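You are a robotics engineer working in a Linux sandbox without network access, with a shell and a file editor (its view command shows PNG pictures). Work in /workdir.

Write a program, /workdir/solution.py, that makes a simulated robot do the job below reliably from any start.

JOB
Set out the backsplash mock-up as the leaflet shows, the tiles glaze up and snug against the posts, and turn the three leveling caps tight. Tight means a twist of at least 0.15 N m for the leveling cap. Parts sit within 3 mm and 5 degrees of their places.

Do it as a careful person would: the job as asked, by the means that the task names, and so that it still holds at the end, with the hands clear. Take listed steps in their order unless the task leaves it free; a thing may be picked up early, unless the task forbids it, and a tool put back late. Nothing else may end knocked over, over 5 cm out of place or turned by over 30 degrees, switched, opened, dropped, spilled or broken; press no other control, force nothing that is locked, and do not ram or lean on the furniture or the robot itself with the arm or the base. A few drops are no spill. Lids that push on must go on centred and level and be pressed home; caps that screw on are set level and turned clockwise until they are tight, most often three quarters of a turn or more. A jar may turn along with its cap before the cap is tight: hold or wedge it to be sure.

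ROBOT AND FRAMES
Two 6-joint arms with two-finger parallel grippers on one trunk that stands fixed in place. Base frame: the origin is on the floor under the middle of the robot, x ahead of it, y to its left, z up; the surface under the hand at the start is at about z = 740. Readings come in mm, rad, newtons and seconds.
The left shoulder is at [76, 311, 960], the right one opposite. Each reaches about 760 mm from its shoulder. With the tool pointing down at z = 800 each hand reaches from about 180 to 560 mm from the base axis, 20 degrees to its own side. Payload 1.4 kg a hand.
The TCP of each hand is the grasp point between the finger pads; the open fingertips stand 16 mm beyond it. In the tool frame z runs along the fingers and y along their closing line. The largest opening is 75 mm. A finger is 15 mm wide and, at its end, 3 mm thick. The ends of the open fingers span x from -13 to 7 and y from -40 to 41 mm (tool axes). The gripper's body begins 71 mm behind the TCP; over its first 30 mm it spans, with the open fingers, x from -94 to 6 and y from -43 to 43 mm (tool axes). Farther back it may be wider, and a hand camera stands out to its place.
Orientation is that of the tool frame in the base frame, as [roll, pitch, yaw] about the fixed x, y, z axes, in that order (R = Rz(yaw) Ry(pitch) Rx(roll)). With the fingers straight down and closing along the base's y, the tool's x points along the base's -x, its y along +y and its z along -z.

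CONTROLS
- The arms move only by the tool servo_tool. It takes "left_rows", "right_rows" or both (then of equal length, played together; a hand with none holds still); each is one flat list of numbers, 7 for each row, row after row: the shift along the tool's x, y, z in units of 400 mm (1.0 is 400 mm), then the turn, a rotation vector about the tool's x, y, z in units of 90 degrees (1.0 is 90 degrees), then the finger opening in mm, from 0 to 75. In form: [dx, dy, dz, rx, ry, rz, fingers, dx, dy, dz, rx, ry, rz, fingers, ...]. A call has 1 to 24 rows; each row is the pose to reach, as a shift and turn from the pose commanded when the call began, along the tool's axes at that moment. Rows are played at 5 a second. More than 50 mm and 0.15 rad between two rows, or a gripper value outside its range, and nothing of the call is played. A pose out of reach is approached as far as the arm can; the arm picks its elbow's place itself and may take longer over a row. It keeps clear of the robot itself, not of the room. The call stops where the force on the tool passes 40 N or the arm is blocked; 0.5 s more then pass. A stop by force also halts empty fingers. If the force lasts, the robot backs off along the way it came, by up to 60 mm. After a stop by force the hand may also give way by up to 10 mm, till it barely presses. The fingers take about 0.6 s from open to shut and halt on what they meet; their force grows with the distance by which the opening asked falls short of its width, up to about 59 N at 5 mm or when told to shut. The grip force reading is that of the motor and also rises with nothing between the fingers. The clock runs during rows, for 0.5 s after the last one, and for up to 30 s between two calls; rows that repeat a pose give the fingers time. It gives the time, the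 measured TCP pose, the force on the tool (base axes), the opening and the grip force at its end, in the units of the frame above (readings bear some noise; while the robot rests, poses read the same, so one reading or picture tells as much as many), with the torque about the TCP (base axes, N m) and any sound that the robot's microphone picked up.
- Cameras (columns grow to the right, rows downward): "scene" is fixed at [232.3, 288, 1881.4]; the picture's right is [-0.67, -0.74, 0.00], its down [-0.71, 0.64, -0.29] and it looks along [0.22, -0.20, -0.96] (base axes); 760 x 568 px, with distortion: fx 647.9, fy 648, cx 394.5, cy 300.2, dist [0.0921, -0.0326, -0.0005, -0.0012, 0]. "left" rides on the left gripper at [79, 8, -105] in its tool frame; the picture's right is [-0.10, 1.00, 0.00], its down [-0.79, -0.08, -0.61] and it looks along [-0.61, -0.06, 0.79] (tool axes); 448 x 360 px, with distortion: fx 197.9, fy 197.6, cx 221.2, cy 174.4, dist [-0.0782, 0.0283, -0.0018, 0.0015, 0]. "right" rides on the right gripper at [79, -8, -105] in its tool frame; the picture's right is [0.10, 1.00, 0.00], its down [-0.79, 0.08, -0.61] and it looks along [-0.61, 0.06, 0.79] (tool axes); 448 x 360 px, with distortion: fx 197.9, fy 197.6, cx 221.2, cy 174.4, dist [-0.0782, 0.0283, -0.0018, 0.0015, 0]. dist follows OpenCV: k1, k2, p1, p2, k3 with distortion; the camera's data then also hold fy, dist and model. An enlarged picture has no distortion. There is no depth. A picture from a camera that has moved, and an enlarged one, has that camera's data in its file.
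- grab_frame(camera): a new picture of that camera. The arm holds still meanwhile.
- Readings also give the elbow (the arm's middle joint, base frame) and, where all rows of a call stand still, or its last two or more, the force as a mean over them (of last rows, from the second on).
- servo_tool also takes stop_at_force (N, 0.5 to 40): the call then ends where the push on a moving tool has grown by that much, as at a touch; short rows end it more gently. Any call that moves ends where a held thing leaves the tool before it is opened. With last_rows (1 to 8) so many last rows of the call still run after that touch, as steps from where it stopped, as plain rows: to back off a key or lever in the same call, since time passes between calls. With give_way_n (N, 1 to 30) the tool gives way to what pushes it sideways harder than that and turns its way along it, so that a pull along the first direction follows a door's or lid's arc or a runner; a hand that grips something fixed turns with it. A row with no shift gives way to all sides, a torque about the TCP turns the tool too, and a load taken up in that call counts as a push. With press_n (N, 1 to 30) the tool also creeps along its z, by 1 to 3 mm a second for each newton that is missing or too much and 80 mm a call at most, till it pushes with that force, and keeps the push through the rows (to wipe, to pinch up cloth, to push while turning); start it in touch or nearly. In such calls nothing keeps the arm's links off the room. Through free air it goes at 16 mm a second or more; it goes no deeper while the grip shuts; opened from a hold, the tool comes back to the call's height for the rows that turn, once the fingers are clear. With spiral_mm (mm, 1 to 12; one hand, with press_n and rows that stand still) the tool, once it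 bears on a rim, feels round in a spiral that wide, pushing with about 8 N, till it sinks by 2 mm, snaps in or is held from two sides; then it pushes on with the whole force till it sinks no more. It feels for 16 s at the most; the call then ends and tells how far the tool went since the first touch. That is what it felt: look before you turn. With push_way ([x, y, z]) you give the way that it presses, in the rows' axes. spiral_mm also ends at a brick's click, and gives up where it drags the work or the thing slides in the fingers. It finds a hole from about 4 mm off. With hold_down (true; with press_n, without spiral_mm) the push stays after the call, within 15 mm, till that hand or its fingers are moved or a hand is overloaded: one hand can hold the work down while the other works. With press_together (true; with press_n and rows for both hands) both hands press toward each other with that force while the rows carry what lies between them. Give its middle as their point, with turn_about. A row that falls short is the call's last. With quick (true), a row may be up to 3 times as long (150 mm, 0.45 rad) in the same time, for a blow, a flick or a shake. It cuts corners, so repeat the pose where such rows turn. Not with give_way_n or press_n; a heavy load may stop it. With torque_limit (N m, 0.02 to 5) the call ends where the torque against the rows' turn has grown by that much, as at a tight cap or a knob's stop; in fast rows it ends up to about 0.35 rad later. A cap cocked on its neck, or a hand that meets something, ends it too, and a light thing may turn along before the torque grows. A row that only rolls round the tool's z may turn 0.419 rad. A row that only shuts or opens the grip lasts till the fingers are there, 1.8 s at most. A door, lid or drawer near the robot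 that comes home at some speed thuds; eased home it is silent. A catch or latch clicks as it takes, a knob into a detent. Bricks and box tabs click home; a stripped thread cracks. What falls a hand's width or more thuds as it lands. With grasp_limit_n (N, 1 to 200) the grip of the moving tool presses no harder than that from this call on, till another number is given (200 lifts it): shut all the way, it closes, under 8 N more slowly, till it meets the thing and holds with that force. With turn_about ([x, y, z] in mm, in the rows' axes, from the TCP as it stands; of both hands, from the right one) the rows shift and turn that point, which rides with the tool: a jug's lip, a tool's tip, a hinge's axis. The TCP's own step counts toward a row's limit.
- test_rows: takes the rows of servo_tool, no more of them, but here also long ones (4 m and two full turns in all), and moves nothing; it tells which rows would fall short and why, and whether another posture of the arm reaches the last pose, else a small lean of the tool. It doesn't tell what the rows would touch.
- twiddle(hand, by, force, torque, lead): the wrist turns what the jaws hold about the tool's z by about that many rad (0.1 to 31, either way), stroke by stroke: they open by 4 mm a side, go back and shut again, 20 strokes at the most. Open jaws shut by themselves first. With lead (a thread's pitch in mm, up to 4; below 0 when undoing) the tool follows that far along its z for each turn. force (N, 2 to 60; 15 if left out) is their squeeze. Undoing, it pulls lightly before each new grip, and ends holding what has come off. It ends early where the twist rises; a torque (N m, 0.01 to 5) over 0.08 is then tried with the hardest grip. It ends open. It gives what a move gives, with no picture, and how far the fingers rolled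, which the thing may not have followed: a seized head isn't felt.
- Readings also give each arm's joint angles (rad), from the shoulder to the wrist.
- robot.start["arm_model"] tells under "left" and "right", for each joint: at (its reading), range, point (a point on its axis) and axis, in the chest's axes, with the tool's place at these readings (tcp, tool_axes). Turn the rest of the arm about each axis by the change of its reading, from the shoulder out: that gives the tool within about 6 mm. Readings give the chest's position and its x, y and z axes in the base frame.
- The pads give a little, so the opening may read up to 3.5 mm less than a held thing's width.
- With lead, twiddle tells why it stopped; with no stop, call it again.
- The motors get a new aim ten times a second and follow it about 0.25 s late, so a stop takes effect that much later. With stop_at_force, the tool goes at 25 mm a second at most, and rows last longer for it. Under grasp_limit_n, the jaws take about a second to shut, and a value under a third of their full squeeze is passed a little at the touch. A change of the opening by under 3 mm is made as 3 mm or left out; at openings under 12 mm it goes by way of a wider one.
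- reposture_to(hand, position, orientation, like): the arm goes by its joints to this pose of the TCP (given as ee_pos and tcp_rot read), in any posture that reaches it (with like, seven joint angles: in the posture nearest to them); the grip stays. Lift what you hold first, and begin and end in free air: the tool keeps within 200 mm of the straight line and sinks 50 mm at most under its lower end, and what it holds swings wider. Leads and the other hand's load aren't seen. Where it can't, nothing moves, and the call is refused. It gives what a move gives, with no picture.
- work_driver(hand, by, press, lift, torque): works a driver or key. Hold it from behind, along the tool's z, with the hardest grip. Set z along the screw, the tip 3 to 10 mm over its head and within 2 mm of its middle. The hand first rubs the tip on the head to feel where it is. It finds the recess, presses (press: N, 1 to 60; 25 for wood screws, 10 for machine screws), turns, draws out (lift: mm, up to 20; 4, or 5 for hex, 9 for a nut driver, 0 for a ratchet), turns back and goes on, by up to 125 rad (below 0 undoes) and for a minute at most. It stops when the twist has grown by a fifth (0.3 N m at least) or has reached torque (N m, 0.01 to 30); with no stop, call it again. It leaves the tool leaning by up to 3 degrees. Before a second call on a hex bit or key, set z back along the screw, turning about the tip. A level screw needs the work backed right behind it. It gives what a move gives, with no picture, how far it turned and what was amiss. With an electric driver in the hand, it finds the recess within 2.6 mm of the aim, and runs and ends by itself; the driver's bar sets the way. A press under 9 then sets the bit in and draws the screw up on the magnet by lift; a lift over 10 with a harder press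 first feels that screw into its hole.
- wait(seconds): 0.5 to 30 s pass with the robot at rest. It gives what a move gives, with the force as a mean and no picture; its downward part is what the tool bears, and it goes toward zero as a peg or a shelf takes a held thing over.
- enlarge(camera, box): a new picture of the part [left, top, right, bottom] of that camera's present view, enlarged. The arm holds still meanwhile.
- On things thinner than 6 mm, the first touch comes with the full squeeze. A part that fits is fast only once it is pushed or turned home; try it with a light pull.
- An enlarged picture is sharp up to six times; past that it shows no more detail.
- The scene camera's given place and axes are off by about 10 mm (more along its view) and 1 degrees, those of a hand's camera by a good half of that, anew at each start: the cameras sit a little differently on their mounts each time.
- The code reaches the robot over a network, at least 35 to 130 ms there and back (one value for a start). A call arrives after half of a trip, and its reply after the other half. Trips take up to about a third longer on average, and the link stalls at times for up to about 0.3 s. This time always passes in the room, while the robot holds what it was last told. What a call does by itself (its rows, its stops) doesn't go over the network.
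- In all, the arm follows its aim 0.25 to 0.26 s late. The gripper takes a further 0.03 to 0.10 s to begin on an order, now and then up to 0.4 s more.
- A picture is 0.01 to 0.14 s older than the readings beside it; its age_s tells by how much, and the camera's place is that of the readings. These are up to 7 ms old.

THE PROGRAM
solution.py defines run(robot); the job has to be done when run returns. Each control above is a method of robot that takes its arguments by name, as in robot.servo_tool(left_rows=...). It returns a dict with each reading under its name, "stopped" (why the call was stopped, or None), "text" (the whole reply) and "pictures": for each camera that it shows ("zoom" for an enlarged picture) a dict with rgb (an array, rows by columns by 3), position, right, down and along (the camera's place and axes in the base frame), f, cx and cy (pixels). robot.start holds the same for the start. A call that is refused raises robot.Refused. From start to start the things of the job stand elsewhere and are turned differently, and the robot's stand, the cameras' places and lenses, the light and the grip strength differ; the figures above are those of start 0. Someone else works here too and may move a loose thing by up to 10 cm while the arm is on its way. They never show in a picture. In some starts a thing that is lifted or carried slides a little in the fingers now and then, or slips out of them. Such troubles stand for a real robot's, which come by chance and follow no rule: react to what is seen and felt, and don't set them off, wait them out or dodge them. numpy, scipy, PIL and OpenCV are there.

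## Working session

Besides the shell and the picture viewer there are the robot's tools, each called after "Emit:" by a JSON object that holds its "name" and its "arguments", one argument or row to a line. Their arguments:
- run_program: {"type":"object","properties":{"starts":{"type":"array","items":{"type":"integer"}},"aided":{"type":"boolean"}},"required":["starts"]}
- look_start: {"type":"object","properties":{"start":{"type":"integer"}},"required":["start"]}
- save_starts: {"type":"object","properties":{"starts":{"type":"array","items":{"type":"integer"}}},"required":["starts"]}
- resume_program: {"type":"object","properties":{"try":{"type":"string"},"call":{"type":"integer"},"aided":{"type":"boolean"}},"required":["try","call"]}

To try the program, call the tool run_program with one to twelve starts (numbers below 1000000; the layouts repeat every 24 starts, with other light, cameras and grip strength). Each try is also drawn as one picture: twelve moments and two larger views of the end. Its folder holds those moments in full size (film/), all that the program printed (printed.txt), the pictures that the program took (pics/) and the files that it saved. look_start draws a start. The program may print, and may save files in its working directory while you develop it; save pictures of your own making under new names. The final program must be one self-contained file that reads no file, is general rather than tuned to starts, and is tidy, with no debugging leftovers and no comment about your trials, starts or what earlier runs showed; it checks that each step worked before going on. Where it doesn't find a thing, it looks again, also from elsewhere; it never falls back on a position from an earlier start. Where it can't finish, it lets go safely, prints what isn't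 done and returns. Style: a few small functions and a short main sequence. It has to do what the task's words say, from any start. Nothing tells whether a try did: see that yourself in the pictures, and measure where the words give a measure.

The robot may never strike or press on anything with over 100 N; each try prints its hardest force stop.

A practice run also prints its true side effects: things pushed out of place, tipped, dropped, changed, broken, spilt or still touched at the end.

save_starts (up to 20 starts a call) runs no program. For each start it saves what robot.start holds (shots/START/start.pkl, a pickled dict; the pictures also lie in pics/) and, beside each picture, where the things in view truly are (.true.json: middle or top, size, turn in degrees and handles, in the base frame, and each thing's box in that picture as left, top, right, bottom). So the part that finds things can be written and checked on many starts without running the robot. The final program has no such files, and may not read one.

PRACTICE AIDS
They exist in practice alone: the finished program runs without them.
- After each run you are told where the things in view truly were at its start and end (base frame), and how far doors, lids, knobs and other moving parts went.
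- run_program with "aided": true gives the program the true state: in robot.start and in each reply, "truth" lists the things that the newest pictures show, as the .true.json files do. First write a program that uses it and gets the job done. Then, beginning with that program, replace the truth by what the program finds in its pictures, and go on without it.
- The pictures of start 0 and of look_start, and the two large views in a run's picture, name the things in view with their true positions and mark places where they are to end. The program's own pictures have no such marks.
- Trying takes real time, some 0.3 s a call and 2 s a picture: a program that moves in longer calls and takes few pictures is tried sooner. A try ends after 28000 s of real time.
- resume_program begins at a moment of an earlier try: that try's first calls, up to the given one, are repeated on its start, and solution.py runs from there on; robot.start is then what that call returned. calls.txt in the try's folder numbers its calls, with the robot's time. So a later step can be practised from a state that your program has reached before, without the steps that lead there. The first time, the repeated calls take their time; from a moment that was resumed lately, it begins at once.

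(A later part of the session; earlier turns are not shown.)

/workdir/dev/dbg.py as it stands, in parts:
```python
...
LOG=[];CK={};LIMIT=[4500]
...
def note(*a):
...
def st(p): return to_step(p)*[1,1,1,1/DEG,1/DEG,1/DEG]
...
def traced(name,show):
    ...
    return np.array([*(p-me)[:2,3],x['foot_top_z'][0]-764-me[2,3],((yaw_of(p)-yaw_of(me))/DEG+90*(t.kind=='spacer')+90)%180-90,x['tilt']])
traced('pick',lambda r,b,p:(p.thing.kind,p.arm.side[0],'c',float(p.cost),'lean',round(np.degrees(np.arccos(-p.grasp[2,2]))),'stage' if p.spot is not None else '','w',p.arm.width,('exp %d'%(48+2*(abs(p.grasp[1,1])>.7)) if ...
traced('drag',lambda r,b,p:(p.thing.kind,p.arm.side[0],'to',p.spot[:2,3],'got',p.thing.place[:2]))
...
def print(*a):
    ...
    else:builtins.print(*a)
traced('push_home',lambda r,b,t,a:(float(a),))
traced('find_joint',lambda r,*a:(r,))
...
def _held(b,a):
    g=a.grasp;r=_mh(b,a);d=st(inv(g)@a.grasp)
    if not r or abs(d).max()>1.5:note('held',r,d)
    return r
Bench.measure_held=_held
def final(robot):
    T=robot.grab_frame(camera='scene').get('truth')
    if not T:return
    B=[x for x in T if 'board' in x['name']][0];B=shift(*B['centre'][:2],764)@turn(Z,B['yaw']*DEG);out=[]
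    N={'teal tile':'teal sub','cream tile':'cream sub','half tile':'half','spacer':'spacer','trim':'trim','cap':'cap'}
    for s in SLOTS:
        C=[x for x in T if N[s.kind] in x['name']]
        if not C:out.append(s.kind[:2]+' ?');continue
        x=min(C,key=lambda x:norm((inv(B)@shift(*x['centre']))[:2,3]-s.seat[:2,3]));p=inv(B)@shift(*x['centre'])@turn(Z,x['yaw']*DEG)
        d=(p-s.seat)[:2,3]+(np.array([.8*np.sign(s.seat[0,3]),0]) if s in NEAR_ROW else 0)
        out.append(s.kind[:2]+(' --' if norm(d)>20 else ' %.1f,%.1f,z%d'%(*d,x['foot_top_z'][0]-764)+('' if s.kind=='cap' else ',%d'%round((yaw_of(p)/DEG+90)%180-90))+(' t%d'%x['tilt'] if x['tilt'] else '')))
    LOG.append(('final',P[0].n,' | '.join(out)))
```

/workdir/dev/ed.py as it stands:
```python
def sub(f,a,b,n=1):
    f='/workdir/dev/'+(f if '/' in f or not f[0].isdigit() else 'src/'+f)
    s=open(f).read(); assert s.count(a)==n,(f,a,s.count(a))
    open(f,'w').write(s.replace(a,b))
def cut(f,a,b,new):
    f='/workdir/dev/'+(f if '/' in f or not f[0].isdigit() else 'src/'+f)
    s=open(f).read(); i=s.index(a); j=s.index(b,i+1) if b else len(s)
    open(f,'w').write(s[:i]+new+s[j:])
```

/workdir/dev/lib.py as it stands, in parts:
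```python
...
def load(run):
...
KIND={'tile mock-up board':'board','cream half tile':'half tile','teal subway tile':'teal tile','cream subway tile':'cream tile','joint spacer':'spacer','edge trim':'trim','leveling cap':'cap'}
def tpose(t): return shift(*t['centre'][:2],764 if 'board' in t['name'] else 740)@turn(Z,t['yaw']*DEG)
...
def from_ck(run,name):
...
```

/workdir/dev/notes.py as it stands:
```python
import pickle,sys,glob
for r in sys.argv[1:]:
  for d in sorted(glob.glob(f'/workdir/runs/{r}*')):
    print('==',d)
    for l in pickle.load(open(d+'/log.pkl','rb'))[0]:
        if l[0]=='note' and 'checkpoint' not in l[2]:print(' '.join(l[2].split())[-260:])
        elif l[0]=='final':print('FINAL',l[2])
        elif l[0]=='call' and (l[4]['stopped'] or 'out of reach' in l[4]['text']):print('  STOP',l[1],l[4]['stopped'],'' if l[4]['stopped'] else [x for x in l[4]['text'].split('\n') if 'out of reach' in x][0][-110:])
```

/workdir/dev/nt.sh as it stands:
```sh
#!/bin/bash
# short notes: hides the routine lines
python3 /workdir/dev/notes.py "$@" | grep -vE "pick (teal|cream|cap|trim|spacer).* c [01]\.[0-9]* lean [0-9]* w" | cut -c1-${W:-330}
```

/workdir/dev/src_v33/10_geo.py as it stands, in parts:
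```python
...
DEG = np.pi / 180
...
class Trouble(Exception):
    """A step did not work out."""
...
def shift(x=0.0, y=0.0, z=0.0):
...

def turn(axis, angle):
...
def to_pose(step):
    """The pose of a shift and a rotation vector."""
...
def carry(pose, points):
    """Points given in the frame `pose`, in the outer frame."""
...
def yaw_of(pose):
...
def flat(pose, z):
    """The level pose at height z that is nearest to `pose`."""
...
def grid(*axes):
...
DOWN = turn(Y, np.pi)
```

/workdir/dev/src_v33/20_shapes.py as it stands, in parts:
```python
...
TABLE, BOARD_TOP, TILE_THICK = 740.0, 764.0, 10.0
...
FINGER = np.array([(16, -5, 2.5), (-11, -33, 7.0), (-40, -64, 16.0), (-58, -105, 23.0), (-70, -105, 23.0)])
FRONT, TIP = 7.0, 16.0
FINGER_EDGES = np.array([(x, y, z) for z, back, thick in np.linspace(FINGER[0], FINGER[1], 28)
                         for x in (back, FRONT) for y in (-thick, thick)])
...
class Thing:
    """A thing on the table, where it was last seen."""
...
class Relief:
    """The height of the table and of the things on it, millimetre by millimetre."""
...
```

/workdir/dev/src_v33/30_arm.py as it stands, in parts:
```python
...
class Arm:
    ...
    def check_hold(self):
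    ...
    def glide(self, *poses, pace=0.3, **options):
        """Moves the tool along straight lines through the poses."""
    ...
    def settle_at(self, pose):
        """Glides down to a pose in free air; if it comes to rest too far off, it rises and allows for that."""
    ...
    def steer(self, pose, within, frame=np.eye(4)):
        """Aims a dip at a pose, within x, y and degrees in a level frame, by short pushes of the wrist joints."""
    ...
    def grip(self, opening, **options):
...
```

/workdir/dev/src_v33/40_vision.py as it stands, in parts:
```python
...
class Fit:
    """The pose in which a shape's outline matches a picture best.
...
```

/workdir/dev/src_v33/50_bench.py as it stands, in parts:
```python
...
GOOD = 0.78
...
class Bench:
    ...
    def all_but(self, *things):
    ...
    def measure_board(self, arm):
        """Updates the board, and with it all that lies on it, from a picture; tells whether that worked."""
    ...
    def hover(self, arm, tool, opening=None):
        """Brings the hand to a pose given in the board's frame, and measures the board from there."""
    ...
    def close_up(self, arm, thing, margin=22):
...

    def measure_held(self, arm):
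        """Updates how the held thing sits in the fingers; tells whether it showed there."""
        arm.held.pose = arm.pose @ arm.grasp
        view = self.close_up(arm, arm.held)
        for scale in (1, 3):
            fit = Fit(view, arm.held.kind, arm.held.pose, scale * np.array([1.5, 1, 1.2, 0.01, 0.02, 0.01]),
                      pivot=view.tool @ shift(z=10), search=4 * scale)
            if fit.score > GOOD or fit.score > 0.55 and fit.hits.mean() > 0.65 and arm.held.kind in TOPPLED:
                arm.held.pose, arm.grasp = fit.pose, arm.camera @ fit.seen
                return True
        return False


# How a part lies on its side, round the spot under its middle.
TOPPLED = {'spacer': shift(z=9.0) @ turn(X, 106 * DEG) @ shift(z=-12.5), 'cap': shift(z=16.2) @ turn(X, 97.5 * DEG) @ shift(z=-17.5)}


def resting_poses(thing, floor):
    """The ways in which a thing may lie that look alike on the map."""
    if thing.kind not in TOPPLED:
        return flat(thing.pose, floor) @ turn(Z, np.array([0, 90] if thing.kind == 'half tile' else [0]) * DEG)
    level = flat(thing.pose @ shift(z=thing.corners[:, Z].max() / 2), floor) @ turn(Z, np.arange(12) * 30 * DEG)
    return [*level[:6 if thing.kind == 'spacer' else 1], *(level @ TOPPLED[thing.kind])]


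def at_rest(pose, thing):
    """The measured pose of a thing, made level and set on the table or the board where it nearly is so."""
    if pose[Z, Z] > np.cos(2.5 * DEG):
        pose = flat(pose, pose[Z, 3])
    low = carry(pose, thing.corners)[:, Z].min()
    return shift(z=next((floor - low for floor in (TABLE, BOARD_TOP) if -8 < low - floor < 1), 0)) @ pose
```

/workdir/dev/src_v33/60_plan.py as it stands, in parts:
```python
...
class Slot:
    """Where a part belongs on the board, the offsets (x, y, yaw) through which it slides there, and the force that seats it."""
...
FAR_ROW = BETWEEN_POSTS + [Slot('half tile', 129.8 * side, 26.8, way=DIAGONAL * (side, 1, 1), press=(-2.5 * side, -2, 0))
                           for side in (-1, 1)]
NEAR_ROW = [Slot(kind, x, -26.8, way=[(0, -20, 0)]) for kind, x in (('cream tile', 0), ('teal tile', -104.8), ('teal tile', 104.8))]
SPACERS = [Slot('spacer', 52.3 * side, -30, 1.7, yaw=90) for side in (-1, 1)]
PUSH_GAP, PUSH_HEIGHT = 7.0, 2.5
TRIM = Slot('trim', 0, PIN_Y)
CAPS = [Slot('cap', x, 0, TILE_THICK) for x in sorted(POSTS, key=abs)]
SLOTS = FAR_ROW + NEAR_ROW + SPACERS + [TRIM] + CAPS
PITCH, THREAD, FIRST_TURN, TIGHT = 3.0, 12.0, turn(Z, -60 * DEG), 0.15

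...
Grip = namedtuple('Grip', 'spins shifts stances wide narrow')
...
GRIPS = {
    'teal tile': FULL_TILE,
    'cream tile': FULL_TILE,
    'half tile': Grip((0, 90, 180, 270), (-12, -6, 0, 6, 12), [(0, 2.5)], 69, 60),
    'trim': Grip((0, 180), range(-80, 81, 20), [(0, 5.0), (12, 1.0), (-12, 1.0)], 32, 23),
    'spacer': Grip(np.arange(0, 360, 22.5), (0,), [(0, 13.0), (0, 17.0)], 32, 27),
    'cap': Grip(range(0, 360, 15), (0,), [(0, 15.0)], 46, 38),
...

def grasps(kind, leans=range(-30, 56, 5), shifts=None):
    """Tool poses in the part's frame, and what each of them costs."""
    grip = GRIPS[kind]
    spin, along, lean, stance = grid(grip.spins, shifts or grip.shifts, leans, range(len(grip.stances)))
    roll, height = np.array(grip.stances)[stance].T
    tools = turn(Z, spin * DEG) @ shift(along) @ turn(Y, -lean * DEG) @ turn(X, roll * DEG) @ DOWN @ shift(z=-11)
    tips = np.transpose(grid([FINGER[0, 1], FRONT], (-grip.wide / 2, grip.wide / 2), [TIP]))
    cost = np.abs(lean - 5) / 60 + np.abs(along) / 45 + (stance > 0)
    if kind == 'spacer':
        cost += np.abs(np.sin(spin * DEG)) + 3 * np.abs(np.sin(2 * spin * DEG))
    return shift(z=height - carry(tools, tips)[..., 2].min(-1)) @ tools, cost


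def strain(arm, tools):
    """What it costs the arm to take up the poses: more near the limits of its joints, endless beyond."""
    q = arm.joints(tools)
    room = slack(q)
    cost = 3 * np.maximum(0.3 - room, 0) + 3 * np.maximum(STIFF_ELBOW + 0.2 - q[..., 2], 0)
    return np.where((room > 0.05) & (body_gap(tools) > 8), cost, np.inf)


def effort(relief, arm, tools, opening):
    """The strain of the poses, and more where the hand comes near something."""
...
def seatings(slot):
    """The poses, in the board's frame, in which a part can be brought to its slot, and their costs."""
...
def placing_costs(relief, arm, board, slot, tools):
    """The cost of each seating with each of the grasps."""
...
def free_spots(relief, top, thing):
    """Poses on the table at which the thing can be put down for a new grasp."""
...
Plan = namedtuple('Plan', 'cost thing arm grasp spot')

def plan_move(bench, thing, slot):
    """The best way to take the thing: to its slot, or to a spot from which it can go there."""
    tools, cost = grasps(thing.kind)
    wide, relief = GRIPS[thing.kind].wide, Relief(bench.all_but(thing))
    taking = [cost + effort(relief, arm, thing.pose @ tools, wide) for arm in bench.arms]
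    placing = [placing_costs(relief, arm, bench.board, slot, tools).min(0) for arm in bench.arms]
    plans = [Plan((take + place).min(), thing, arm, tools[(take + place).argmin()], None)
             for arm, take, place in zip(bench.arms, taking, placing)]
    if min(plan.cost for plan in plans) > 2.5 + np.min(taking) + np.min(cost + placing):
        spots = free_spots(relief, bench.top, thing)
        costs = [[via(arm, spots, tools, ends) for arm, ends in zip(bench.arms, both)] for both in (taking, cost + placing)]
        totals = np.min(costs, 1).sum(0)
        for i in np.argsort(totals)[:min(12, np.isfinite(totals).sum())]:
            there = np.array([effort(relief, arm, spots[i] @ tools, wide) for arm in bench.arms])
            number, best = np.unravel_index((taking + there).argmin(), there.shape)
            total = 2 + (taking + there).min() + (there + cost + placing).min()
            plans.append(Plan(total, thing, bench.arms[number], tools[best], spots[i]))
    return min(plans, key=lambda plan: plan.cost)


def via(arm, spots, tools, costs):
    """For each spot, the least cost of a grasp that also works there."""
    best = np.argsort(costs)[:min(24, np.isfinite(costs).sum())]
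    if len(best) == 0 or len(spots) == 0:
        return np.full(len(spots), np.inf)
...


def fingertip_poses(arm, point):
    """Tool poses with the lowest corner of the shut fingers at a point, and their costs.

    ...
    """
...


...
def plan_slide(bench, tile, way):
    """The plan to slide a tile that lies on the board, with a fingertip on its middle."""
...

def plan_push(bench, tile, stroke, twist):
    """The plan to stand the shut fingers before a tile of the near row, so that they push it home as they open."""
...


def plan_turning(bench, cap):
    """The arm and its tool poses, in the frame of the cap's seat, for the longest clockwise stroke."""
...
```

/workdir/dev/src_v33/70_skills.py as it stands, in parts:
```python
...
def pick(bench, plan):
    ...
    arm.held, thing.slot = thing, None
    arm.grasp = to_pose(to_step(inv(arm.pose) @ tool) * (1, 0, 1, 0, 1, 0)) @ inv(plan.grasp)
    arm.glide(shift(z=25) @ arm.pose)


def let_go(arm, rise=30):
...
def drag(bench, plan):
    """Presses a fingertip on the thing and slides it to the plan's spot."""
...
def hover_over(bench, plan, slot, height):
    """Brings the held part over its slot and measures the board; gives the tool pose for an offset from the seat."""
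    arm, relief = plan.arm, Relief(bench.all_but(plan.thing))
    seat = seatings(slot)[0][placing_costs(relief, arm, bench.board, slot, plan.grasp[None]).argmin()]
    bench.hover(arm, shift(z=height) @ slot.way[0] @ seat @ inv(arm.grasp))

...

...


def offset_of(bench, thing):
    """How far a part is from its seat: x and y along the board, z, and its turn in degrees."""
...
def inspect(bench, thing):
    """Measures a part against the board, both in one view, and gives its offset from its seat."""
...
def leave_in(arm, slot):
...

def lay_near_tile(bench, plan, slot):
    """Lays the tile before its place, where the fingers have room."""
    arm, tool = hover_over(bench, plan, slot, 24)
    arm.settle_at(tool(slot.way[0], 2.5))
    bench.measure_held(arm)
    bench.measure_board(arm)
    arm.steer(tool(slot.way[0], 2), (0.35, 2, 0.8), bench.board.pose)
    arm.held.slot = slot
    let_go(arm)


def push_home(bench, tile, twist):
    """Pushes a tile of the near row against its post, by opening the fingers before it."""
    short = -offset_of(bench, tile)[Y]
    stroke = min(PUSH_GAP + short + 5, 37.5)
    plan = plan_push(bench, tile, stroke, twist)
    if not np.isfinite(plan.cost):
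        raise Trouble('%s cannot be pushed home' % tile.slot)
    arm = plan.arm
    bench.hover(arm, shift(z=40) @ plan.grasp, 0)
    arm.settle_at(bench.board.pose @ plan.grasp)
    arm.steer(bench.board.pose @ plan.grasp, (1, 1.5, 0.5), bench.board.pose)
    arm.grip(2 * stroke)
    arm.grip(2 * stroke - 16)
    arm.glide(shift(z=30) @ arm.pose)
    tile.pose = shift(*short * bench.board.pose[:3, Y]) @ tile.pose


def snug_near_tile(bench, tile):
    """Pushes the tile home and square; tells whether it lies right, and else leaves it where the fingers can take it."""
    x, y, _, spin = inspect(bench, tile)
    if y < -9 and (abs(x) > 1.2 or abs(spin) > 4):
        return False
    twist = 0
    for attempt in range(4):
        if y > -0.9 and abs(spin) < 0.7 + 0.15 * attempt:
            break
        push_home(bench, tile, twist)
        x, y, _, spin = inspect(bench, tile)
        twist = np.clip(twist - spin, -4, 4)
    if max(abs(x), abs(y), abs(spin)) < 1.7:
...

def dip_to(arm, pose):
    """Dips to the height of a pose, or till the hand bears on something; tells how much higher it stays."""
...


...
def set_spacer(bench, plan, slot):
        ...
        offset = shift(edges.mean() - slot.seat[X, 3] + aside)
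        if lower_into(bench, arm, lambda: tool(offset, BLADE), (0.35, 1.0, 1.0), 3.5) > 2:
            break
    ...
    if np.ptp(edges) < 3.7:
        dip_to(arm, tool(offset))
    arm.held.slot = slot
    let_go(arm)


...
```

```bash
cd /workdir/dev; W=190 ./nt.sh 033 | head -150
```

```text
== /workdir/runs/033_start2
[70 t131] boletetetetecrhahatrspspcacacabl
[105 t206] inspect teal tile [-52. 27.] [-0.1 0.2 0. -0. ] true-me [ 0.1 -0. -0. 0. 0. ]
[115 t231] pick teal tile l c 2.00 lean 5 stage w 49.20 [ 0.9 0. 0.6 0. -0.2 0. ]
[147 t300] inspect teal tile [52. 27.] [-0.2 0.5 0.2 -0.5] true-me [ 0.2 -0.3 -0.2 0.5 0. ]
[158 t322] pick half tile r c 0.55 lean 30 w 49.00 exp 50 [-0.1 0. -0.7 0. 0.4 0. ]
[175 t353] inspect half tile [-130. 27.] [-0.3 -0.1 0. -0.1] true-me [ 0.1 0.3 -0. 0.1 0. ]
[181 t367] pick half tile r c 0.46 lean 15 w 49.00 exp 50 [ 0.8 -0. -1.7 -0. 0.2 0. ]
[195 t395] inspect half tile [130. 27.] [ 0.2 0.1 0.2 -0.3] true-me [-0. 0.1 -0.2 0.3 0. ]
[223 t454] inspect cream tile [ 0. -27.] [ -0.1 -21.8 -0.1 -0.3] true-me [ 0.1 -0.4 0.1 0.3 0. ]
[230 t467] push_home 0.00
[233 t471] inspect cream tile [ 0. -27.] [ 0.6 0.1 -0.1 0. ] true-me [ 0.4 -0.3 0.1 -0. 0. ]
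[245 t502] held True [-2.5 0.5 -0.2 -0.1 -0.5 0.2]
[256 t515] inspect teal tile [-105. -27.] [ 1.6 -19.2 -0.1 -0.3] true-me [ 1.2 -1. 0.1 0.3 0. ]
[267 t539] held True [-0.1 0.2 1.5 0.9 2.7 0.1]
[276 t549] inspect teal tile [-105. -27.] [ -1.6 -19.4 -0.1 0. ] true-me [-0.6 0.2 0.1 -0. 0. ]
[284 t562] held False [ 0. -0. 0. -0. -0. 0.]
[289 t572] held True [ 0.9 -0.2 -0.1 0.3 1.7 -0.2]
[298 t581] inspect teal tile [-105. -27.] [ -1.3 -18.6 -0.1 -0.3] true-me [ 0.1 -0.6 0.1 0.3 0. ]
[307 t596] held True [-0.4 0. 1.6 0.6 2.4 0.1]
[316 t607] inspect teal tile [-105. -27.] [ -1. -19.3 -0.1 -0.3] true-me [-0.2 0.1 0.1 0.3 0. ]
[323 t619] push_home 0.00
[326 t622] inspect teal tile [-105. -27.] [-0.6 0.3 0.1 -0. ] true-me [-0.6 -0.5 -0.1 0. 0. ]
[336 t646] pick teal tile l c 2.58 lean 5 stage w 49.20 [ 0.9 0. 1.1 0. -0.2 0. ]
[354 t691] held True [ 0.7 0.2 -1.4 -0.4 -5.6 0.1]
[366 t708] inspect teal tile [105. -27.] [ 0.7 -19.6 -0.3 0.1] true-me [ 0.5 -0.6 0.3 -0.1 0. ]
[372 t720] push_home 0.00
[375 t725] inspect teal tile [105. -27.] [ 1. 0.8 0.1 -0. ] true-me [ 0.2 -1. -0.1 0. 0. ]
[390 t758] find_joint [50.5 56. ]
[397 t768] lower_into 4.37 [ 52.8 -30.7 5.6] [-0.4 -0.1 -0. ]
[402 t774] inspect spacer [ 52. -30.] [0.9 1.8 0. 1. ] true-me [ 0.8 -0.8 0.3 -0. 0. ]
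[412 t796] pick spacer r c 5.56 lean 55 w 10.80 [ 1.5 -0. -0.1 0. 0.2 -0. ]
[416 t804] held False [ 0. 0. -0. 0. 0. 0.]
[418 t804] find_joint [-57. -50.5]
[427 t819] lower_into 2.26 [-53.2 -29.5 7.7] [-0.6 -0.6 -0.6]
[440 t842] TROUBLE the spacer is not to be seen in its place
[442 t845] examine spacer True [417.2 -76.7] vs exp [11.6 7.5 73.4]
[444 t857] TROUBLE the spacer is not where it was
[451 t881] TROUBLE the spacer is not where it was
[453 t885] examine spacer True [434.8 -81.8] vs exp [-18.3 4.4 43.4]
[453 t885] TROUBLE the spacer is out of reach
[453 t885] TROUBLE the spacer is out of reach
[453 t885] TROUBLE the spacer is out of reach
[453 t885] TROUBLE the spacer is out of reach
[453 t885] TROUBLE the spacer is out of reach
FINAL te 0.0,-0.8,z0,0 | te 0.0,0.2,z0,0 | ha -0.2,-0.8,z0,0 | ha 0.2,0.2,z0,0 | cr 1.0,-0.2,z0,0 | te -2.0,-0.2,z0,0 | te 2.0,-0.2,z0,0 | sp 6.3,-11.0,z4,-16 t41 | sp 1.7,1.0,z2,1 | tr -- |
== /workdir/runs/033_start5
[69 t133] boletetetetecrhahatrspspcacacabl
[114 t238] inspect teal tile [-52. 27.] [-0.7 0.7 -0.1 0.2] true-me [ 0.6 -0.7 0.1 -0.2 0. ]
[127 t273] held False [-0. 0. 0. 0. 0. 0.]
[142 t300] inspect teal tile [52. 27.] [-0.1 0.5 0.2 -0.6] true-me [ 0.1 -0. -0.2 -0.4 0. ]
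[153 t321] pick half tile r c 1.07 lean 35 w 49.00 exp 50 [-0.9 0. -0.2 0. 0. 0. ]
[172 t359] inspect half tile [-130. 27.] [-0.9 0.2 0. -0.5] true-me [ 0.5 -0.4 -0. 0.5 0. ]
[183 t386] pick half tile r c 2.50 lean 35 stage w 46.80 exp 48 [ 0.6 0. -0.6 0. 0.5 0. ]
[200 t420] pick half tile r c 0.00 lean 5 w 49.00 exp 50 [ 0.1 0. 0.5 0. -0.1 0. ]
[215 t447] inspect half tile [130. 27.] [ 0.2 -0.4 0.3 -0.5] true-me [ 0. 0.1 -0.3 0.5 0. ]
[244 t505] inspect cream tile [ 0. -27.] [ 0.2 -20.6 -0.1 -0.2] true-me [0.2 0.3 0.1 0.2 0. ]
[250 t517] push_home 0.00
[253 t521] inspect cream tile [ 0. -27.] [ 2. -0.1 0. -0.6] true-me [ 0. -0.2 -0. 0.6 0. ]
[263 t540] drag cream tile r to [421.4 -84.2] got [412.4 -87.9]
[287 t574] inspect cream tile [ 0. -27.] [ 0.8 -21.8 0.1 0. ] true-me [ 0.5 -0.4 -0.1 -0. 0. ]
[295 t590] push_home 0.00
[298 t594] inspect cream tile [ 0. -27.] [ 1.9 0.3 0.2 -0.5] true-me [ 0.1 -0.6 -0.2 0.5 0. ]
[309 t614] drag cream tile r to [422. -84.4] got [413.6 -88.2]
[340 t657] inspect cream tile [ 0. -27.] [ 0.6 -20.3 -0. 0. ] true-me [-0.2 0. 0. -0. 0. ]
[348 t672] push_home 0.00
[351 t676] inspect cream tile [ 0. -27.] [ 1.9 0.1 0. -0.1] true-me [ 0.2 0.7 -0. 0.1 0. ]
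[362 t696] drag cream tile r to [421.8 -84.4] got [413.7 -87.5]
[373 t714] held True [-0.3 -0.5 -1.3 -0.2 2.5 -0.3]
[392 t736] inspect cream tile [ 0. -27.] [ 0.6 -20.2 0. 0.1] true-me [-0.2 -0. -0. -0.1 0. ]
[400 t750] push_home 0.00
[403 t754] inspect cream tile [ 0. -27.] [ 1.9 0.1 0. -0.1] true-me [ 0.1 -0.4 -0. 0.1 0. ]
[414 t774] drag cream tile r to [421.6 -83.5] got [413.7 -87.6]
[443 t815] inspect cream tile [ 0. -27.] [ -0.5 -20.3 0. -0.1] true-me [-0.2 -0.9 -0. 0.1 0. ]
[449 t826] push_home 0.00
[452 t830] inspect cream tile [ 0. -27.] [ 0.3 0.9 0. -0.2] true-me [ 0.8 -1.2 -0. 0.2 0. ]
[462 t853] held False [0. 0. 0. 0. 0. 0.]
[473 t867] inspect teal tile [-105. -27.] [ -1. -20.3 -0.2 0. ] true-me [-0. -1.2 0.2 -0. 0. ]
[480 t879] push_home 0.00
[483 t882] inspect teal tile [-105. -27.] [-1.5 0.9 -0.1 0.1] true-me [ 0.3 -0.4 0.1 -0.1 0. ]
[492 t903] drag teal tile l to [531.5 224.5] got [522.3 227.5]
[494 t908] examine teal tile True [528.9 229.6] vs exp [ 2.1 -6.6 0.1]
[504 t930] held True [-2.7 0.2 0.5 -0.4 -0. -0.1]
[523 t962] inspect teal tile [105. -27.] [ -5.8 -17. 0. 0.4] true-me [-0.4 -0.6 -0. -0.4 0. ]
[546 t1005] inspect teal tile [105. -27.] [ 0.1 -19.7 -0. -0.2] true-me [-0.5 -0.2 0. 0.2 0. ]
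[552 t1017] push_home 0.00
[555 t1021] inspect teal tile [105. -27.] [ 1.6 0.3 0.1 -0.5] true-me [-0.3 -0.2 -0.1 -0.5 0. ]
[572 t1054] find_joint [50.3 56. ]
[582 t1068] lower_into 4.04 [ 53.2 -29.2 6. ] [ 0.1 -0.3 0. ]
[587 t1073] inspect spacer [ 52. -30.] [0.4 1.7 0.1 2.7] true-me [ 0.3 -0.6 0.2 0.3 0. ]
[601 t1096] find_joint [-56.3 -49.7]
[609 t1108] lower_into 6.00 [-53.6 -29.9 4. ] [-0.9 0.5 0. ]
[614 t1114] inspect spacer [-52. -30.] [-2.3 1. -0. -0.4] true-me [ 0.5 -0.2 0.3 0.4 0. ]
[623 t1133] pick trim r c 2.36 lean 46 w 13.00 [ 1.5 0. -1.5 0. 0.3 0. ]
[625 t1136] held False [ 0. 0. 0. 0. -0. 0.]
[630 t1146] held False [ 0. 0. 0. 0. -0. 0.]
[651 t1203] held False [ 0. 0. 0. 0. -0. 0.]
[671 t1259] held False [ 0. 0. 0. 0. -0. 0.]
[692 t1296] TROUBLE the trim is not to be seen in its place
[699 t1309] TROUBLE the trim is not where it was
[726 t1354] inspect trim [ 0. -60.] [ 1.6 0.1 0. -0.2] true-me [-1.7 -1.1 -0. -0.8 2. ]
[756 t1417] lower_into 10.09 [ 1.4 -3. 23.9] [-1.6 -0.6 -0.5]
[762 t1433] plan_turning 0.95 right 16 lean 10
[857 t1674] tighten 11.2/11 9.7/10 8.5/9 7.5/8 6.3/6 4.9/5 3.7/4 2.2/3 f 1.1/1 f 0.2/0 f 0.0/0 T true 0.00 78.00 0
[876 t1705] lower_into 7.28 [-104. -1.2 26.7] [-0.6 0. -0.1]
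[882 t1721] plan_turning 1.56 right 14 lean 35
  STOP 961 stopped in row 21 (right hand): the torque grew by the amount asked; the commanded pose is now the measured one 
[970 t1960] tighten 11.4/11 10.5/10 9.9/9 8.2/8 7.9/7 6.2/6 5.1/5 4.0/4 3.2/3 2.1/2 f 0.7/1 f 0.2/0 T true 0.00 150.00 0
[984 t1989] lower_into 10.05 [105. -2.4 23.9] [-1.3 -0.7 0.5]
[990 t2005] plan_turning 0.75 right 16 lean 0
[1081 t2247] tighten 11.8/11 10.3/10 9.2/9 7.8/8 6.5/6 5.2/5 3.9/4 2.5/3 1.7/1 f 0.0/0 f 0.0/0 T true 0.00 70.00 0
FINAL te 0.9,-0.0,z0,0 | te 1.0,0.4,z0,0 | ha 0.7,0.7,z0,0 | ha 1.2,-0.4,z0,0 | cr -1.9,-0.1,z0,-3 | te -2.0,0.5,z0,0 | te 3.1,-1.0,z0,0 | sp -2.7,0.9,z2,0 | sp 0.7,0.1,z2,4 | tr -0.1,-1.0,z
== /workdir/runs/033_start6
[68 t126] boletetetetecrhahatrspspcacacabl
[103 t198] inspect teal tile [-52. 27.] [-0.2 0.4 -0. 0.1] true-me [-0.3 -0.3 0. -0.1 0. ]
[114 t225] held True [ 1.4 0.6 1.5 0.3 -2. 0.1]
[126 t246] inspect teal tile [52. 27.] [-1.2 0.5 -0.1 0.1] true-me [ 0.7 -0.2 0.1 -0.1 0. ]
[140 t279] pick half tile r c 2.14 lean 5 stage w 48.80 exp 50 [ 0.8 0. 2. 0. -0.2 0. ]
[155 t314] pick half tile l c 0.14 lean 0 w 49.10 exp 50 [-1.8 0. -0.9 -0. -0.4 0. ]
[172 t345] inspect half tile [-130. 27.] [-0.6 0.2 0.2 -0.1] true-me [-0.2 -0.7 -0.2 0.1 0. ]
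  STOP 181 stopped in row 7 (right hand): the held thing left the tool; the commanded pose is now the measured one 
[181 t366] TROUBLE the half tile is not in the fingers
[183 t370] examine half tile True [ 434.8 -372.3] vs exp [ 2.4 0.6 -10.5]
[189 t382] pick half tile r c 0.33 lean 25 w 48.80 exp 50 [-0.9 0. -1.7 0. -0.2 0. ]
[206 t414] inspect half tile [130. 27.] [ 0.4 -0. 0.2 -0.5] true-me [-0.7 1. -0.2 0.5 0. ]
[219 t447] held True [-1.6 -0.1 1. -0.1 -0.7 1.5]
[236 t468] inspect cream tile [ 0. -27.] [ -0.1 -20.8 0.1 -0. ] true-me [ 0.2 -0.4 -0.1 0. 0. ]
[244 t483] push_home 0.00
[247 t487] inspect cream tile [ 0. -27.] [-1.4 0.3 0. -0. ] true-me [-0.1 -0.5 -0. 0. 0. ]
[269 t521] inspect teal tile [-105. -27.] [ -0.3 -20.9 -0.1 -0.2] true-me [ 0.2 -1.5 0.1 0.2 0. ]
[278 t536] push_home 0.00
[281 t540] inspect teal tile [-105. -27.] [-0.9 0.7 0.1 -0.3] true-me [ 0.2 -1. -0.1 0.3 0. ]
[306 t581] inspect teal tile [105. -27.] [ 0.3 -20.9 -0.1 -0.6] true-me [1.1 0.8 0.1 0.6 0. ]
[315 t598] push_home 0.00
[318 t602] inspect teal tile [105. -27.] [ 0.2 0.7 -0.1 0.3] true-me [-0.5 -0.7 0.1 0.7 0. ]
[335 t642] find_joint [48.5 54.4]
[339 t649] lower_into 7.24 [ 53.4 -31.6 2.7] [-0.6 -0.4 -0.1]
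[344 t655] inspect spacer [ 52. -30.] [-0. -0.2 -0. -0.5] true-me [ 0.2 -0.7 0.3 0.5 0. ]
[356 t676] find_joint [-54.6 -51.9]
[362 t686] lower_into 4.94 [-52.4 -30.9 4.9] [-1.3 -0.1 0.1]
[371 t705] inspect spacer [-52. -30.] [ 0.4 0.9 0.1 -0.3] true-me [ 0.3 -2. 0.2 0.3 0. ]
[384 t733] pick trim l c 4.35 lean 46 w 13.00 [-1.9 0. -0. 0. 0.3 -0. ]
[388 t741] held False [-0. 0. 0. -0. -0. -0.]
[393 t750] held False [-0. 0. 0. -0. -0. -0.]
[410 t802] held False [-0. 0. 0. -0. -0. -0.]
[429 t857] held False [-0. 0. 0. -0. -0. -0.]
[450 t896] TROUBLE the trim is not to be seen in its place
[491 t960] TROUBLE the trim is not to be seen in its place
[493 t962] examine trim True [387.1 71.9] vs exp [-2.9 6.8 -0.9]
[493 t962] TROUBLE the trim is out of reach
```

```bash
cd /workdir/dev; cat > e6.py <<'EOF'
from ed import *
# --- bench
cut('50_bench.py','    def measure_held(self, arm):',None,'''    def measure_held(self, arm):
        """Updates how the held thing sits in the fingers."""
        arm.held.pose = arm.pose @ arm.grasp
        view, scores = self.close_up(arm, arm.held), []
        for scale in (1, 3):
            fit = Fit(view, arm.held.kind, arm.held.pose, scale * np.array([1.5, 1, 1.2, 0.01, 0.02, 0.01]),
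                      pivot=view.tool @ shift(z=10), search=4 * scale)
            if fit.score > GOOD or fit.score > 0.55 and fit.hits.mean() > 0.65 and arm.held.kind in TOPPLED:
                arm.held.pose, arm.grasp = fit.pose, arm.camera @ fit.seen
                return
            scores.append(fit.score)
        if max(scores) < 0.35:
            raise Trouble('the %s sits askew in the fingers' % arm.held.kind)


# The turns by which a part can fall over.
TOPPLED = {'spacer': [turn(X, 44 * DEG), turn(X, 106 * DEG), turn(Y, 96.5 * DEG)], 'cap': [turn(X, 97.5 * DEG)]}


def resting_on(floor, thing, poses):
    """The poses, raised or lowered till the thing touches the floor."""
    return shift(z=floor - carry(poses, thing.corners)[..., Z].min(-1)) @ poses


def resting_poses(thing, floor):
    """The ways in which a thing may lie that look alike on the map."""
    if thing.kind not in TOPPLED:
        return flat(thing.pose, floor) @ turn(Z, np.array([0, 90] if thing.kind == 'half tile' else [0]) * DEG)
    middle = shift(z=thing.corners[:, Z].max() / 2)
    level = flat(thing.pose @ middle, 0) @ turn(Z, np.arange(12) * 30 * DEG)
    poses = [level[:6 if thing.kind == 'spacer' else 1]] + [level @ fall for fall in TOPPLED[thing.kind]]
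    return resting_on(floor, thing, np.vstack(poses) @ inv(middle))


def at_rest(pose, thing):
    """The measured pose of a thing, made level and set on the table or the board where it nearly is so."""
    if pose[Z, Z] > np.cos(2.5 * DEG):
        pose = flat(pose, pose[Z, 3])
    low = carry(pose, thing.corners)[:, Z].min()
    return resting_on(next((floor for floor in (TABLE, BOARD_TOP) if -8 < low - floor < 1), low), thing, pose)
''')
# --- plan
sub('60_plan.py',"""NEAR_ROW = [Slot(kind, x, -26.8, way=[(0, -20, 0)]) for kind, x in (('cream tile', 0), ('teal tile', -104.8), ('teal tile', 104.8))]""",
"""NEAR_ROW = [Slot('teal tile' if side else 'cream tile', 104.6 * side, -26.8, way=[(3 * side, -20, 0)]) for side in (0, -1, 1)]""")
sub('60_plan.py',"PUSH_GAP, PUSH_HEIGHT = 7.0, 2.5\n","")
sub('60_plan.py',"PITCH, THREAD, FIRST_TURN, TIGHT =","PUSH_GAP, PUSH_HEIGHT, PUSH_THICK = 12.0, 2.5, 3.75\nPITCH, THREAD, FIRST_TURN, TIGHT =")
sub('60_plan.py',"Grip(np.arange(0, 360, 22.5), (0,),","Grip(np.add.outer((0, 180), (-24, -12, 0, 12, 24, 80, 90, 100)).ravel(), (0,),")
sub('60_plan.py',"turn(Y, -lean * DEG) @ turn(X, roll * DEG) @ DOWN @ shift(z=-11)","turn(X, roll * DEG) @ turn(Y, -lean * DEG) @ DOWN @ inv(PINCH)")
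sub('60_plan.py',"\n\n\ndef grasps(","\nPINCH = shift(z=11)\n\n\ndef grasps(")
sub('60_plan.py',"def strain(arm, tools):",'''def squared(kind, tools):
    """The grasps as they are once the fingers have shut and turned the part flush with their faces."""
    closing = tools[..., :3, Y]
    flush = closing * (1, 1, 0) if kind == 'cap' else closing.round()
    swing = np.arcsin(np.cross(closing, flush / norm(flush, axis=-1, keepdims=True)))
    middle = (tools @ PINCH)[..., :3, 3]
    return to_pose(np.concatenate([middle, swing], -1)) @ shift(*-middle.T) @ tools


def strain(arm, tools):''')
cut('60_plan.py','def plan_move(','def via(','''def plan_move(bench, thing, slot):
    """The best way to take the thing: to its slot, or to a spot from which it can go there."""
    if thing.pose[Z, Z] < 0.4:
        return plan_righting(bench, thing)
    tools, cost = grasps(thing.kind)
    held, wide, relief = squared(thing.kind, tools), GRIPS[thing.kind].wide, Relief(bench.all_but(thing))
    slanted = np.where(np.abs((thing.pose @ tools)[:, Z, Y]) > 0.35, np.inf, 0)
    taking = [cost + slanted + effort(relief, arm, thing.pose @ tools, wide) for arm in bench.arms]
    placing = [placing_costs(relief, arm, bench.board, slot, held).min(0) for arm in bench.arms]
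    plans = [Plan((take + place).min(), thing, arm, tools[(take + place).argmin()], None)
             for arm, take, place in zip(bench.arms, taking, placing)]
    if min(plan.cost for plan in plans) > 2.5 + np.min(taking) + np.min(cost + placing):
        spots = free_spots(relief, bench.top, thing)
        totals = sum(np.min([via(arm, spots, poses, costs) for arm, costs in zip(bench.arms, both)], 0)
                     for poses, both in ((held, taking), (tools, cost + placing)))
        for i in np.argsort(totals)[:min(12, np.isfinite(totals).sum())]:
            leaving, retaking = (np.array([effort(relief, arm, spots[i] @ poses, wide) for arm in bench.arms]) for poses in (held, tools))
            number, best = np.unravel_index((taking + leaving).argmin(), leaving.shape)
            total = 2 + (taking + leaving).min() + (retaking + cost + placing).min()
            plans.append(Plan(total, thing, bench.arms[number], tools[best], spots[i]))
    return min(plans, key=lambda plan: plan.cost)


''')
sub('60_plan.py','def fingertip_poses(','''def plan_righting(bench, thing):
    """The best way to pinch a fallen part and put it down so far tipped up that it rights itself, or else better aligned for that."""
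    relief, wide, top = Relief(bench.all_but(thing)), GRIPS[thing.kind].wide, thing.pose[:3, Z]
    waist, stable = (20, 35) if thing.kind == 'cap' else (10, 50 if abs(thing.pose[Z, Y]) > 0.5 else 18)
    part = inv(shift(*thing.place + waist * top) @ turn(Z, np.arctan2(top[Y], top[X]))) @ thing.pose
    side, skew, lean, rise = grid((0, 180), (0, -20, 20), range(-35, 56, 10), (1, 4))
    tools = inv(part) @ shift(z=rise) @ turn(Z, (side + skew) * DEG) @ turn(Y, -lean * DEG) @ DOWN @ inv(PINCH)
    places = np.unique(free_spots(relief, bench.top, thing)[:, :2, 3], axis=0)
    tilt, plans = np.arccos(top[Z]) / DEG, []
    for arm in bench.arms:
        taking = np.abs(skew) / 10 + rise / 6 + effort(relief, arm, thing.pose @ tools, wide)
        near = places[np.argsort(norm(places - arm.base[:2, 3] - (370, 0), axis=1))[:8]]
        place, yaw, left = grid(range(len(near)), range(0, 360, 30), [*range(stable, 0, -10), tilt])
        spots = resting_on(TABLE, thing, shift(*near[place].T) @ turn(Z, yaw * DEG) @ turn(Y, (left - tilt) * DEG) @ part)
        outcome = np.where(left > stable, 12 + 2 * np.cos(yaw * DEG), 3 + left / stable)
        for i in np.argsort(taking)[:min(40, np.isfinite(taking).sum())]:
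            total = taking[i] + outcome + effort(relief, arm, shift(z=2) @ spots @ squared(thing.kind, tools[i]), wide)
            plans.append(Plan(total.min(), thing, arm, tools[i], spots[total.argmin()]))
    return min(plans, key=lambda plan: plan.cost, default=Plan(np.inf, thing, None, None, None))


def fingertip_poses(''')
cut('60_plan.py','def plan_push(','def plan_turning(','''def plan_push(bench, tile, way):
    """The plan to stand the shut fingers behind a tile on the board, so that they push it that way as they open."""
    relief, plans = Relief(bench.all_but(tile)), []
    tools = grasps(tile.kind, shifts=(0,))[0]
    taper = (FINGER[1, 2] - FINGER[0, 2]) / (FINGER[0, 0] - FINGER[1, 0])
    tools = turn(Z, taper * tools[:, X, Z]) @ tools
    edges = carry(tools, FINGER_EDGES)
    touching = np.abs(edges[..., Z] - (TILE_THICK - PUSH_HEIGHT)) < 1.5
    middles = (np.where(touching, edges[..., X], -99).max(1) + np.where(touching, edges[..., X], 99).min(1)) / 2
    frame = tile.slot.seat @ turn(Z, np.arctan2(-way[X], way[Y]))
    aside, ahead = (inv(bench.board.pose @ frame) @ tile.pose)[:2, 3]
    tools = frame @ shift(aside / 2 - middles, ahead - tile.corners.max(0) @ np.abs(way) - PUSH_GAP, PUSH_HEIGHT) @ tools
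    for arm in bench.arms:
        cost = 5 * np.abs(np.sin(np.arccos(tools[:, Z, Z]))) + np.max([effort(relief, arm, bench.board.pose @ tools, opening)
                                                    for opening in (0, 2 * (PUSH_GAP - ahead))], 0)
        plans.append(Plan(cost.min() + arm.is_parked / 2, tile, arm, tools[cost.argmin()], None))
    return min(plans, key=lambda plan: plan.cost)


''')
sub('60_plan.py','''        cost = 5 * np.abs(np.sin(np.arccos(tools[:, Z, Z]))) + np.max([effort(relief, arm, bench.board.pose @ tools, opening)
                                                    for opening in (0, 2 * (PUSH_GAP - ahead))], 0)
''','''        cost = np.max([effort(relief, arm, bench.board.pose @ tools, opening) for opening in (0, 2 * (PUSH_GAP - ahead))], 0)
        cost += 5 * norm(tools[:, :2, Z], axis=1)
''')
# --- skills
sub('70_skills.py','''(1, 0, 1, 0, 1, 0)) @ inv(plan.grasp)
    arm.glide(shift(z=25) @ arm.pose)
''','''(1, 0, 1, 0, 1, 0)) @ inv(squared(thing.kind, plan.grasp))
    arm.check_hold()
    if thing.kind == 'half tile' and (arm.width > 48) != (abs(plan.grasp[Y, Y]) > 0.7):
        arm.grasp = arm.grasp @ turn(Z, 90 * DEG)
        let_go(arm)
        raise Trouble('the half tile lies the other way round')
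    arm.glide(shift(z=25) @ arm.pose)
''')
sub('70_skills.py','''    seat = seatings(slot)[0][placing_costs(relief, arm, bench.board, slot, plan.grasp[None]).argmin()]
''','''    seat = seatings(slot)[0][placing_costs(relief, arm, bench.board, slot, squared(slot.kind, plan.grasp[None])).argmin()]
''')
cut('70_skills.py','def lay_near_tile(','def dip_to(','''def lay_near_tile(bench, plan, slot):
    """Lays the tile before its place, where the fingers have room."""
    arm, tool = hover_over(bench, plan, slot, 24)
    arm.settle_at(tool(slot.way[0], 2.5))
    bench.measure_board(arm)
    arm.steer(tool(slot.way[0], 2), (0.6, 2, 1), bench.board.pose)
    arm.held.slot = slot
    let_go(arm)


def push(bench, tile, way, beyond):
    """Pushes a tile along one of the board's axes to its seat and so far beyond, by opening the fingers behind it."""
    plan = plan_push(bench, tile, way)
    if not np.isfinite(plan.cost):
        return drag(bench, plan_slide(bench, tile, 2 * way))
    arm = plan.arm
    bench.hover(arm, shift(z=40) @ plan.grasp, 0)
    arm.settle_at(bench.board.pose @ plan.grasp)
    arm.steer(bench.board.pose @ plan.grasp, (1.2, 1.2, 0.5), bench.board.pose)
    bench.measure_board(arm)
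    fingers = carry(inv(bench.board.pose @ tile.slot.seat) @ arm.pose, [(0, 0, TIP + PUSH_HEIGHT - TILE_THICK)])[0]
    opening = min(2 * (beyond - fingers @ way - tile.corners.max(0) @ np.abs(way) - PUSH_THICK), 75)
    arm.grip(opening)
    arm.grip(opening - 12 if opening > 26 else 0)
    arm.glide(shift(z=30) @ arm.pose)
    tile.pose = shift(*-bench.board.pose[:3, :3] @ way * (offset_of(bench, tile)[:3] @ way)) @ tile.pose


def snug_near_tile(bench, tile):
    """Pushes the tile up to its post and then along it; tells whether it came to lie right."""
    side = np.sign(tile.slot.seat[X, 3])
    for leeway in np.arange(0.8, 1.7, 0.1):
        x, y, _, spin = inspect(bench, tile)
        if max(abs(x), abs(y + 15), abs(spin)) > 17:
            return False
        if side * x < -leeway:
            drag(bench, plan_slide(bench, tile, (2 * side, 0, 0)))
        elif max(-y, abs(spin)) > leeway:
            push(bench, tile, np.array([0, 1, 0]), 2.5)
        elif abs(x) > leeway:
            push(bench, tile, np.array([-np.sign(x), 0, 0]), 0)
        else:
            return True
    drag(bench, plan_slide(bench, tile, (0, -15, 0)))
    return False


''')
sub('70_skills.py',"(0.35, 1.0, 1.0), 3.5) > 2:","(0.35, 1.0, 1.0), 5) > 3.6:")
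sub('70_skills.py','''        dip_to(arm, tool(offset))
    arm.held.slot = slot
    let_go(arm)
''','''        dip_to(arm, tool(offset))
    leave_in(arm, slot)
''')
# dbg
sub('dbg.py',"traced('push_home',lambda r,b,t,a:(float(a),))","traced('push',lambda r,b,t,w,a:(w[:2],[(x.side[0],x.opening) for x in b.arms if not x.is_parked]))\ntraced('plan_righting',lambda r,b,t:(t.kind,float(r.cost),'tilt',round(np.degrees(np.arccos(t.pose[2,2]))),'to',None if r.spot is None else round(np.degrees(np.arccos(r.spot[2,2])))))")
sub('dbg.py',"""    if not r or abs(d).max()>1.5:note('held',r,d)
    return r""","""    sc=[round(l[3],2) for l in LOG[-2:] if l[0]=='fit']
    if a.grasp is g or abs(d).max()>1.5:note('held',sc,d)""")
sub('dbg.py',"np.array([.8*np.sign","np.array([.6*np.sign")
sub('dbg.py',"st(p.arm.grasp@p.grasp)","st(p.arm.grasp@squared(p.thing.kind,p.grasp))")
EOF
python3 e6.py && python3 -c "
from lib import *
for k in GRIPS:
    t,c=grasps(k);h=squared(k,t);print(k,len(t),np.abs(np.abs(h[:,:3,1]).max(1)-1).max() if k!='cap' else np.abs(h-t).max(), np.abs((h@PINCH-t@PINCH)[:,:3,3]).max(), np.abs(squared(k,t[5])-h[5]).max())
"
```

```text
teal tile 180 0.0 7.888609052210118e-31 0.0
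cream tile 180 0.0 7.888609052210118e-31 0.0
half tile 360 0.0 3.944304526105059e-31 0.0
trim 972 0.0 1.4210854715202004e-14 0.0
spacer 576 2.220446049250313e-16 7.105427357601002e-15 0.0
cap 432 4.440892098500626e-16 8.881784197001252e-16 0.0
```

```bash
cd /workdir/dev; python3 - <<'EOF'
from ed import *
sub('70_skills.py',"arm.grip(opening - 12 if opening > 26 else 0)","arm.grip(max(opening - 12, 0))")
EOF
ls ../shots | tr '\n' ' '; ls ../runs | tr '\n' ' ' | tail -c 700; cat > t34.py <<'EOF'
from lib import *
import time
def bench_of(k):
    s=pickle.load(open(f'/workdir/shots/{k}/start.pkl','rb'));T=json.load(open(glob.glob(f'/workdir/shots/{k}/pics/*scene.true.json')[0]))
    T=T if isinstance(T,list) else T['things']
    b=from_ck('033_start5','stock');b.things=[Thing(KIND[t['name']],tpose(t)) for t in T if t['name'] in KIND];b.board=[t for t in b.things if t.kind=='board'][0]
    return b
if __name__=='__main__':
  for k in range(12):
    b=bench_of(k);out=[]
    for s in FAR_ROW:
        t=[t for t in b.things if t.kind==s.kind and not t.slot][0];t.slot=s;t.pose=b.board.pose@s.seat
    for s in NEAR_ROW:
        t=[t for t in b.things if t.kind==s.kind and not t.slot][0];t.slot=s
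        t.pose=b.board.pose@s.way[0]@s.seat;p=plan_push(b,t,np.array([0,1,0]));out.append('y %.1f%s'%(p.cost,p.arm.side[0]))
        for sg in ([-1,1] if s.kind=='cream tile' else [np.sign(s.seat[0,3])]):
            t.pose=b.board.pose@shift(3*sg)@s.seat;p=plan_push(b,t,np.array([-sg,0,0]));out.append('x %.1f%s'%(p.cost,p.arm.side[0]))
        t.pose=b.board.pose@s.seat
    print(k,b.board.place[:2],round(yaw_of(b.board.pose)/DEG),' '.join(out))
EOF
python3 t34.py
```

```text
0 1 10 11 2 24 25 26 27 28 29 3 30 31 32 33 34 35 4 5 6 7 8 9 002_start0 004_start0 005_start0 005_start10 005_start3 006_start0 006_start25 007_start0 008_start26 009_start0 009_start10 009_start3 009_start4 009_start5 009_start9 010_start9 011_start0 011_start9 012_start0 012_start4 013_start1 013_start3 013_start7 013_start9 014_start0 015_start0 016_start0 017_start1 017_start3 017_start7 017_start9 018_start0 019_start0 020_start0 020_start2 020_start3 020_start4 020_start7 020_start9 021_start0 022_start0 023_start0 024_start0 025_start0 026_start0 027_start0 028_start0 029_start0 030_start0 031_start1 031_start3 032_start1 032_start2 032_start3 032_start4 033_start2 033_start5 033_start6 033_start7 0 [477.  31.] -95 y 0.0l x 0.0l x 0.9r y 0.0l x 0.0l y 0.5r x 0.5r
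1 [466. -37.] -90 y 0.3l x 0.4l x 0.5r y 0.0l x 0.0l y 0.5r x 0.5r
2 [ 468. -120.] -90 y 0.5r x 0.5r x 0.5r y 0.0l x 0.1l y 0.5r x 0.5r
3 [ 425. -186.] 16 y 0.5r x 0.5r x 0.5r y 0.5r x 0.5r y 1.6r x infl
4 [ 489. -131.] -94 y 0.5r x 0.9r x 0.5r y 0.5r x 0.9l y 0.5r x 0.5r
5 [474. -83.] -88 y 0.5r x 1.1r x 0.5r y 0.0l x 0.0l y 0.5r x 0.5r
6 [460.  73.] -89 y 0.0l x 0.0l x 0.6l y 0.0l x 0.0l y 0.2l x 0.5r
7 [486. -82.] -86 y 0.5r x 1.4r x 0.5r y 0.0l x 0.0l y 0.5r x 0.5r
8 [468.  80.] -90 y 0.0l x 0.0l x 0.6l y 0.0l x 0.0l y 0.1l x 0.5r
9 [538.  36.] -91 y 0.3l x 1.1l x 2.2r y 0.0l x 0.4l y 0.5r x 1.3r
10 [490.  67.] -86 y 0.0l x 0.0l x 1.4l y 0.0l x 0.0l y 0.5r x 0.8r
11 [488. -70.] -97 y 0.5r x 1.4l x 0.5r y 0.0l x 0.4l y 0.5r x 0.5r
```

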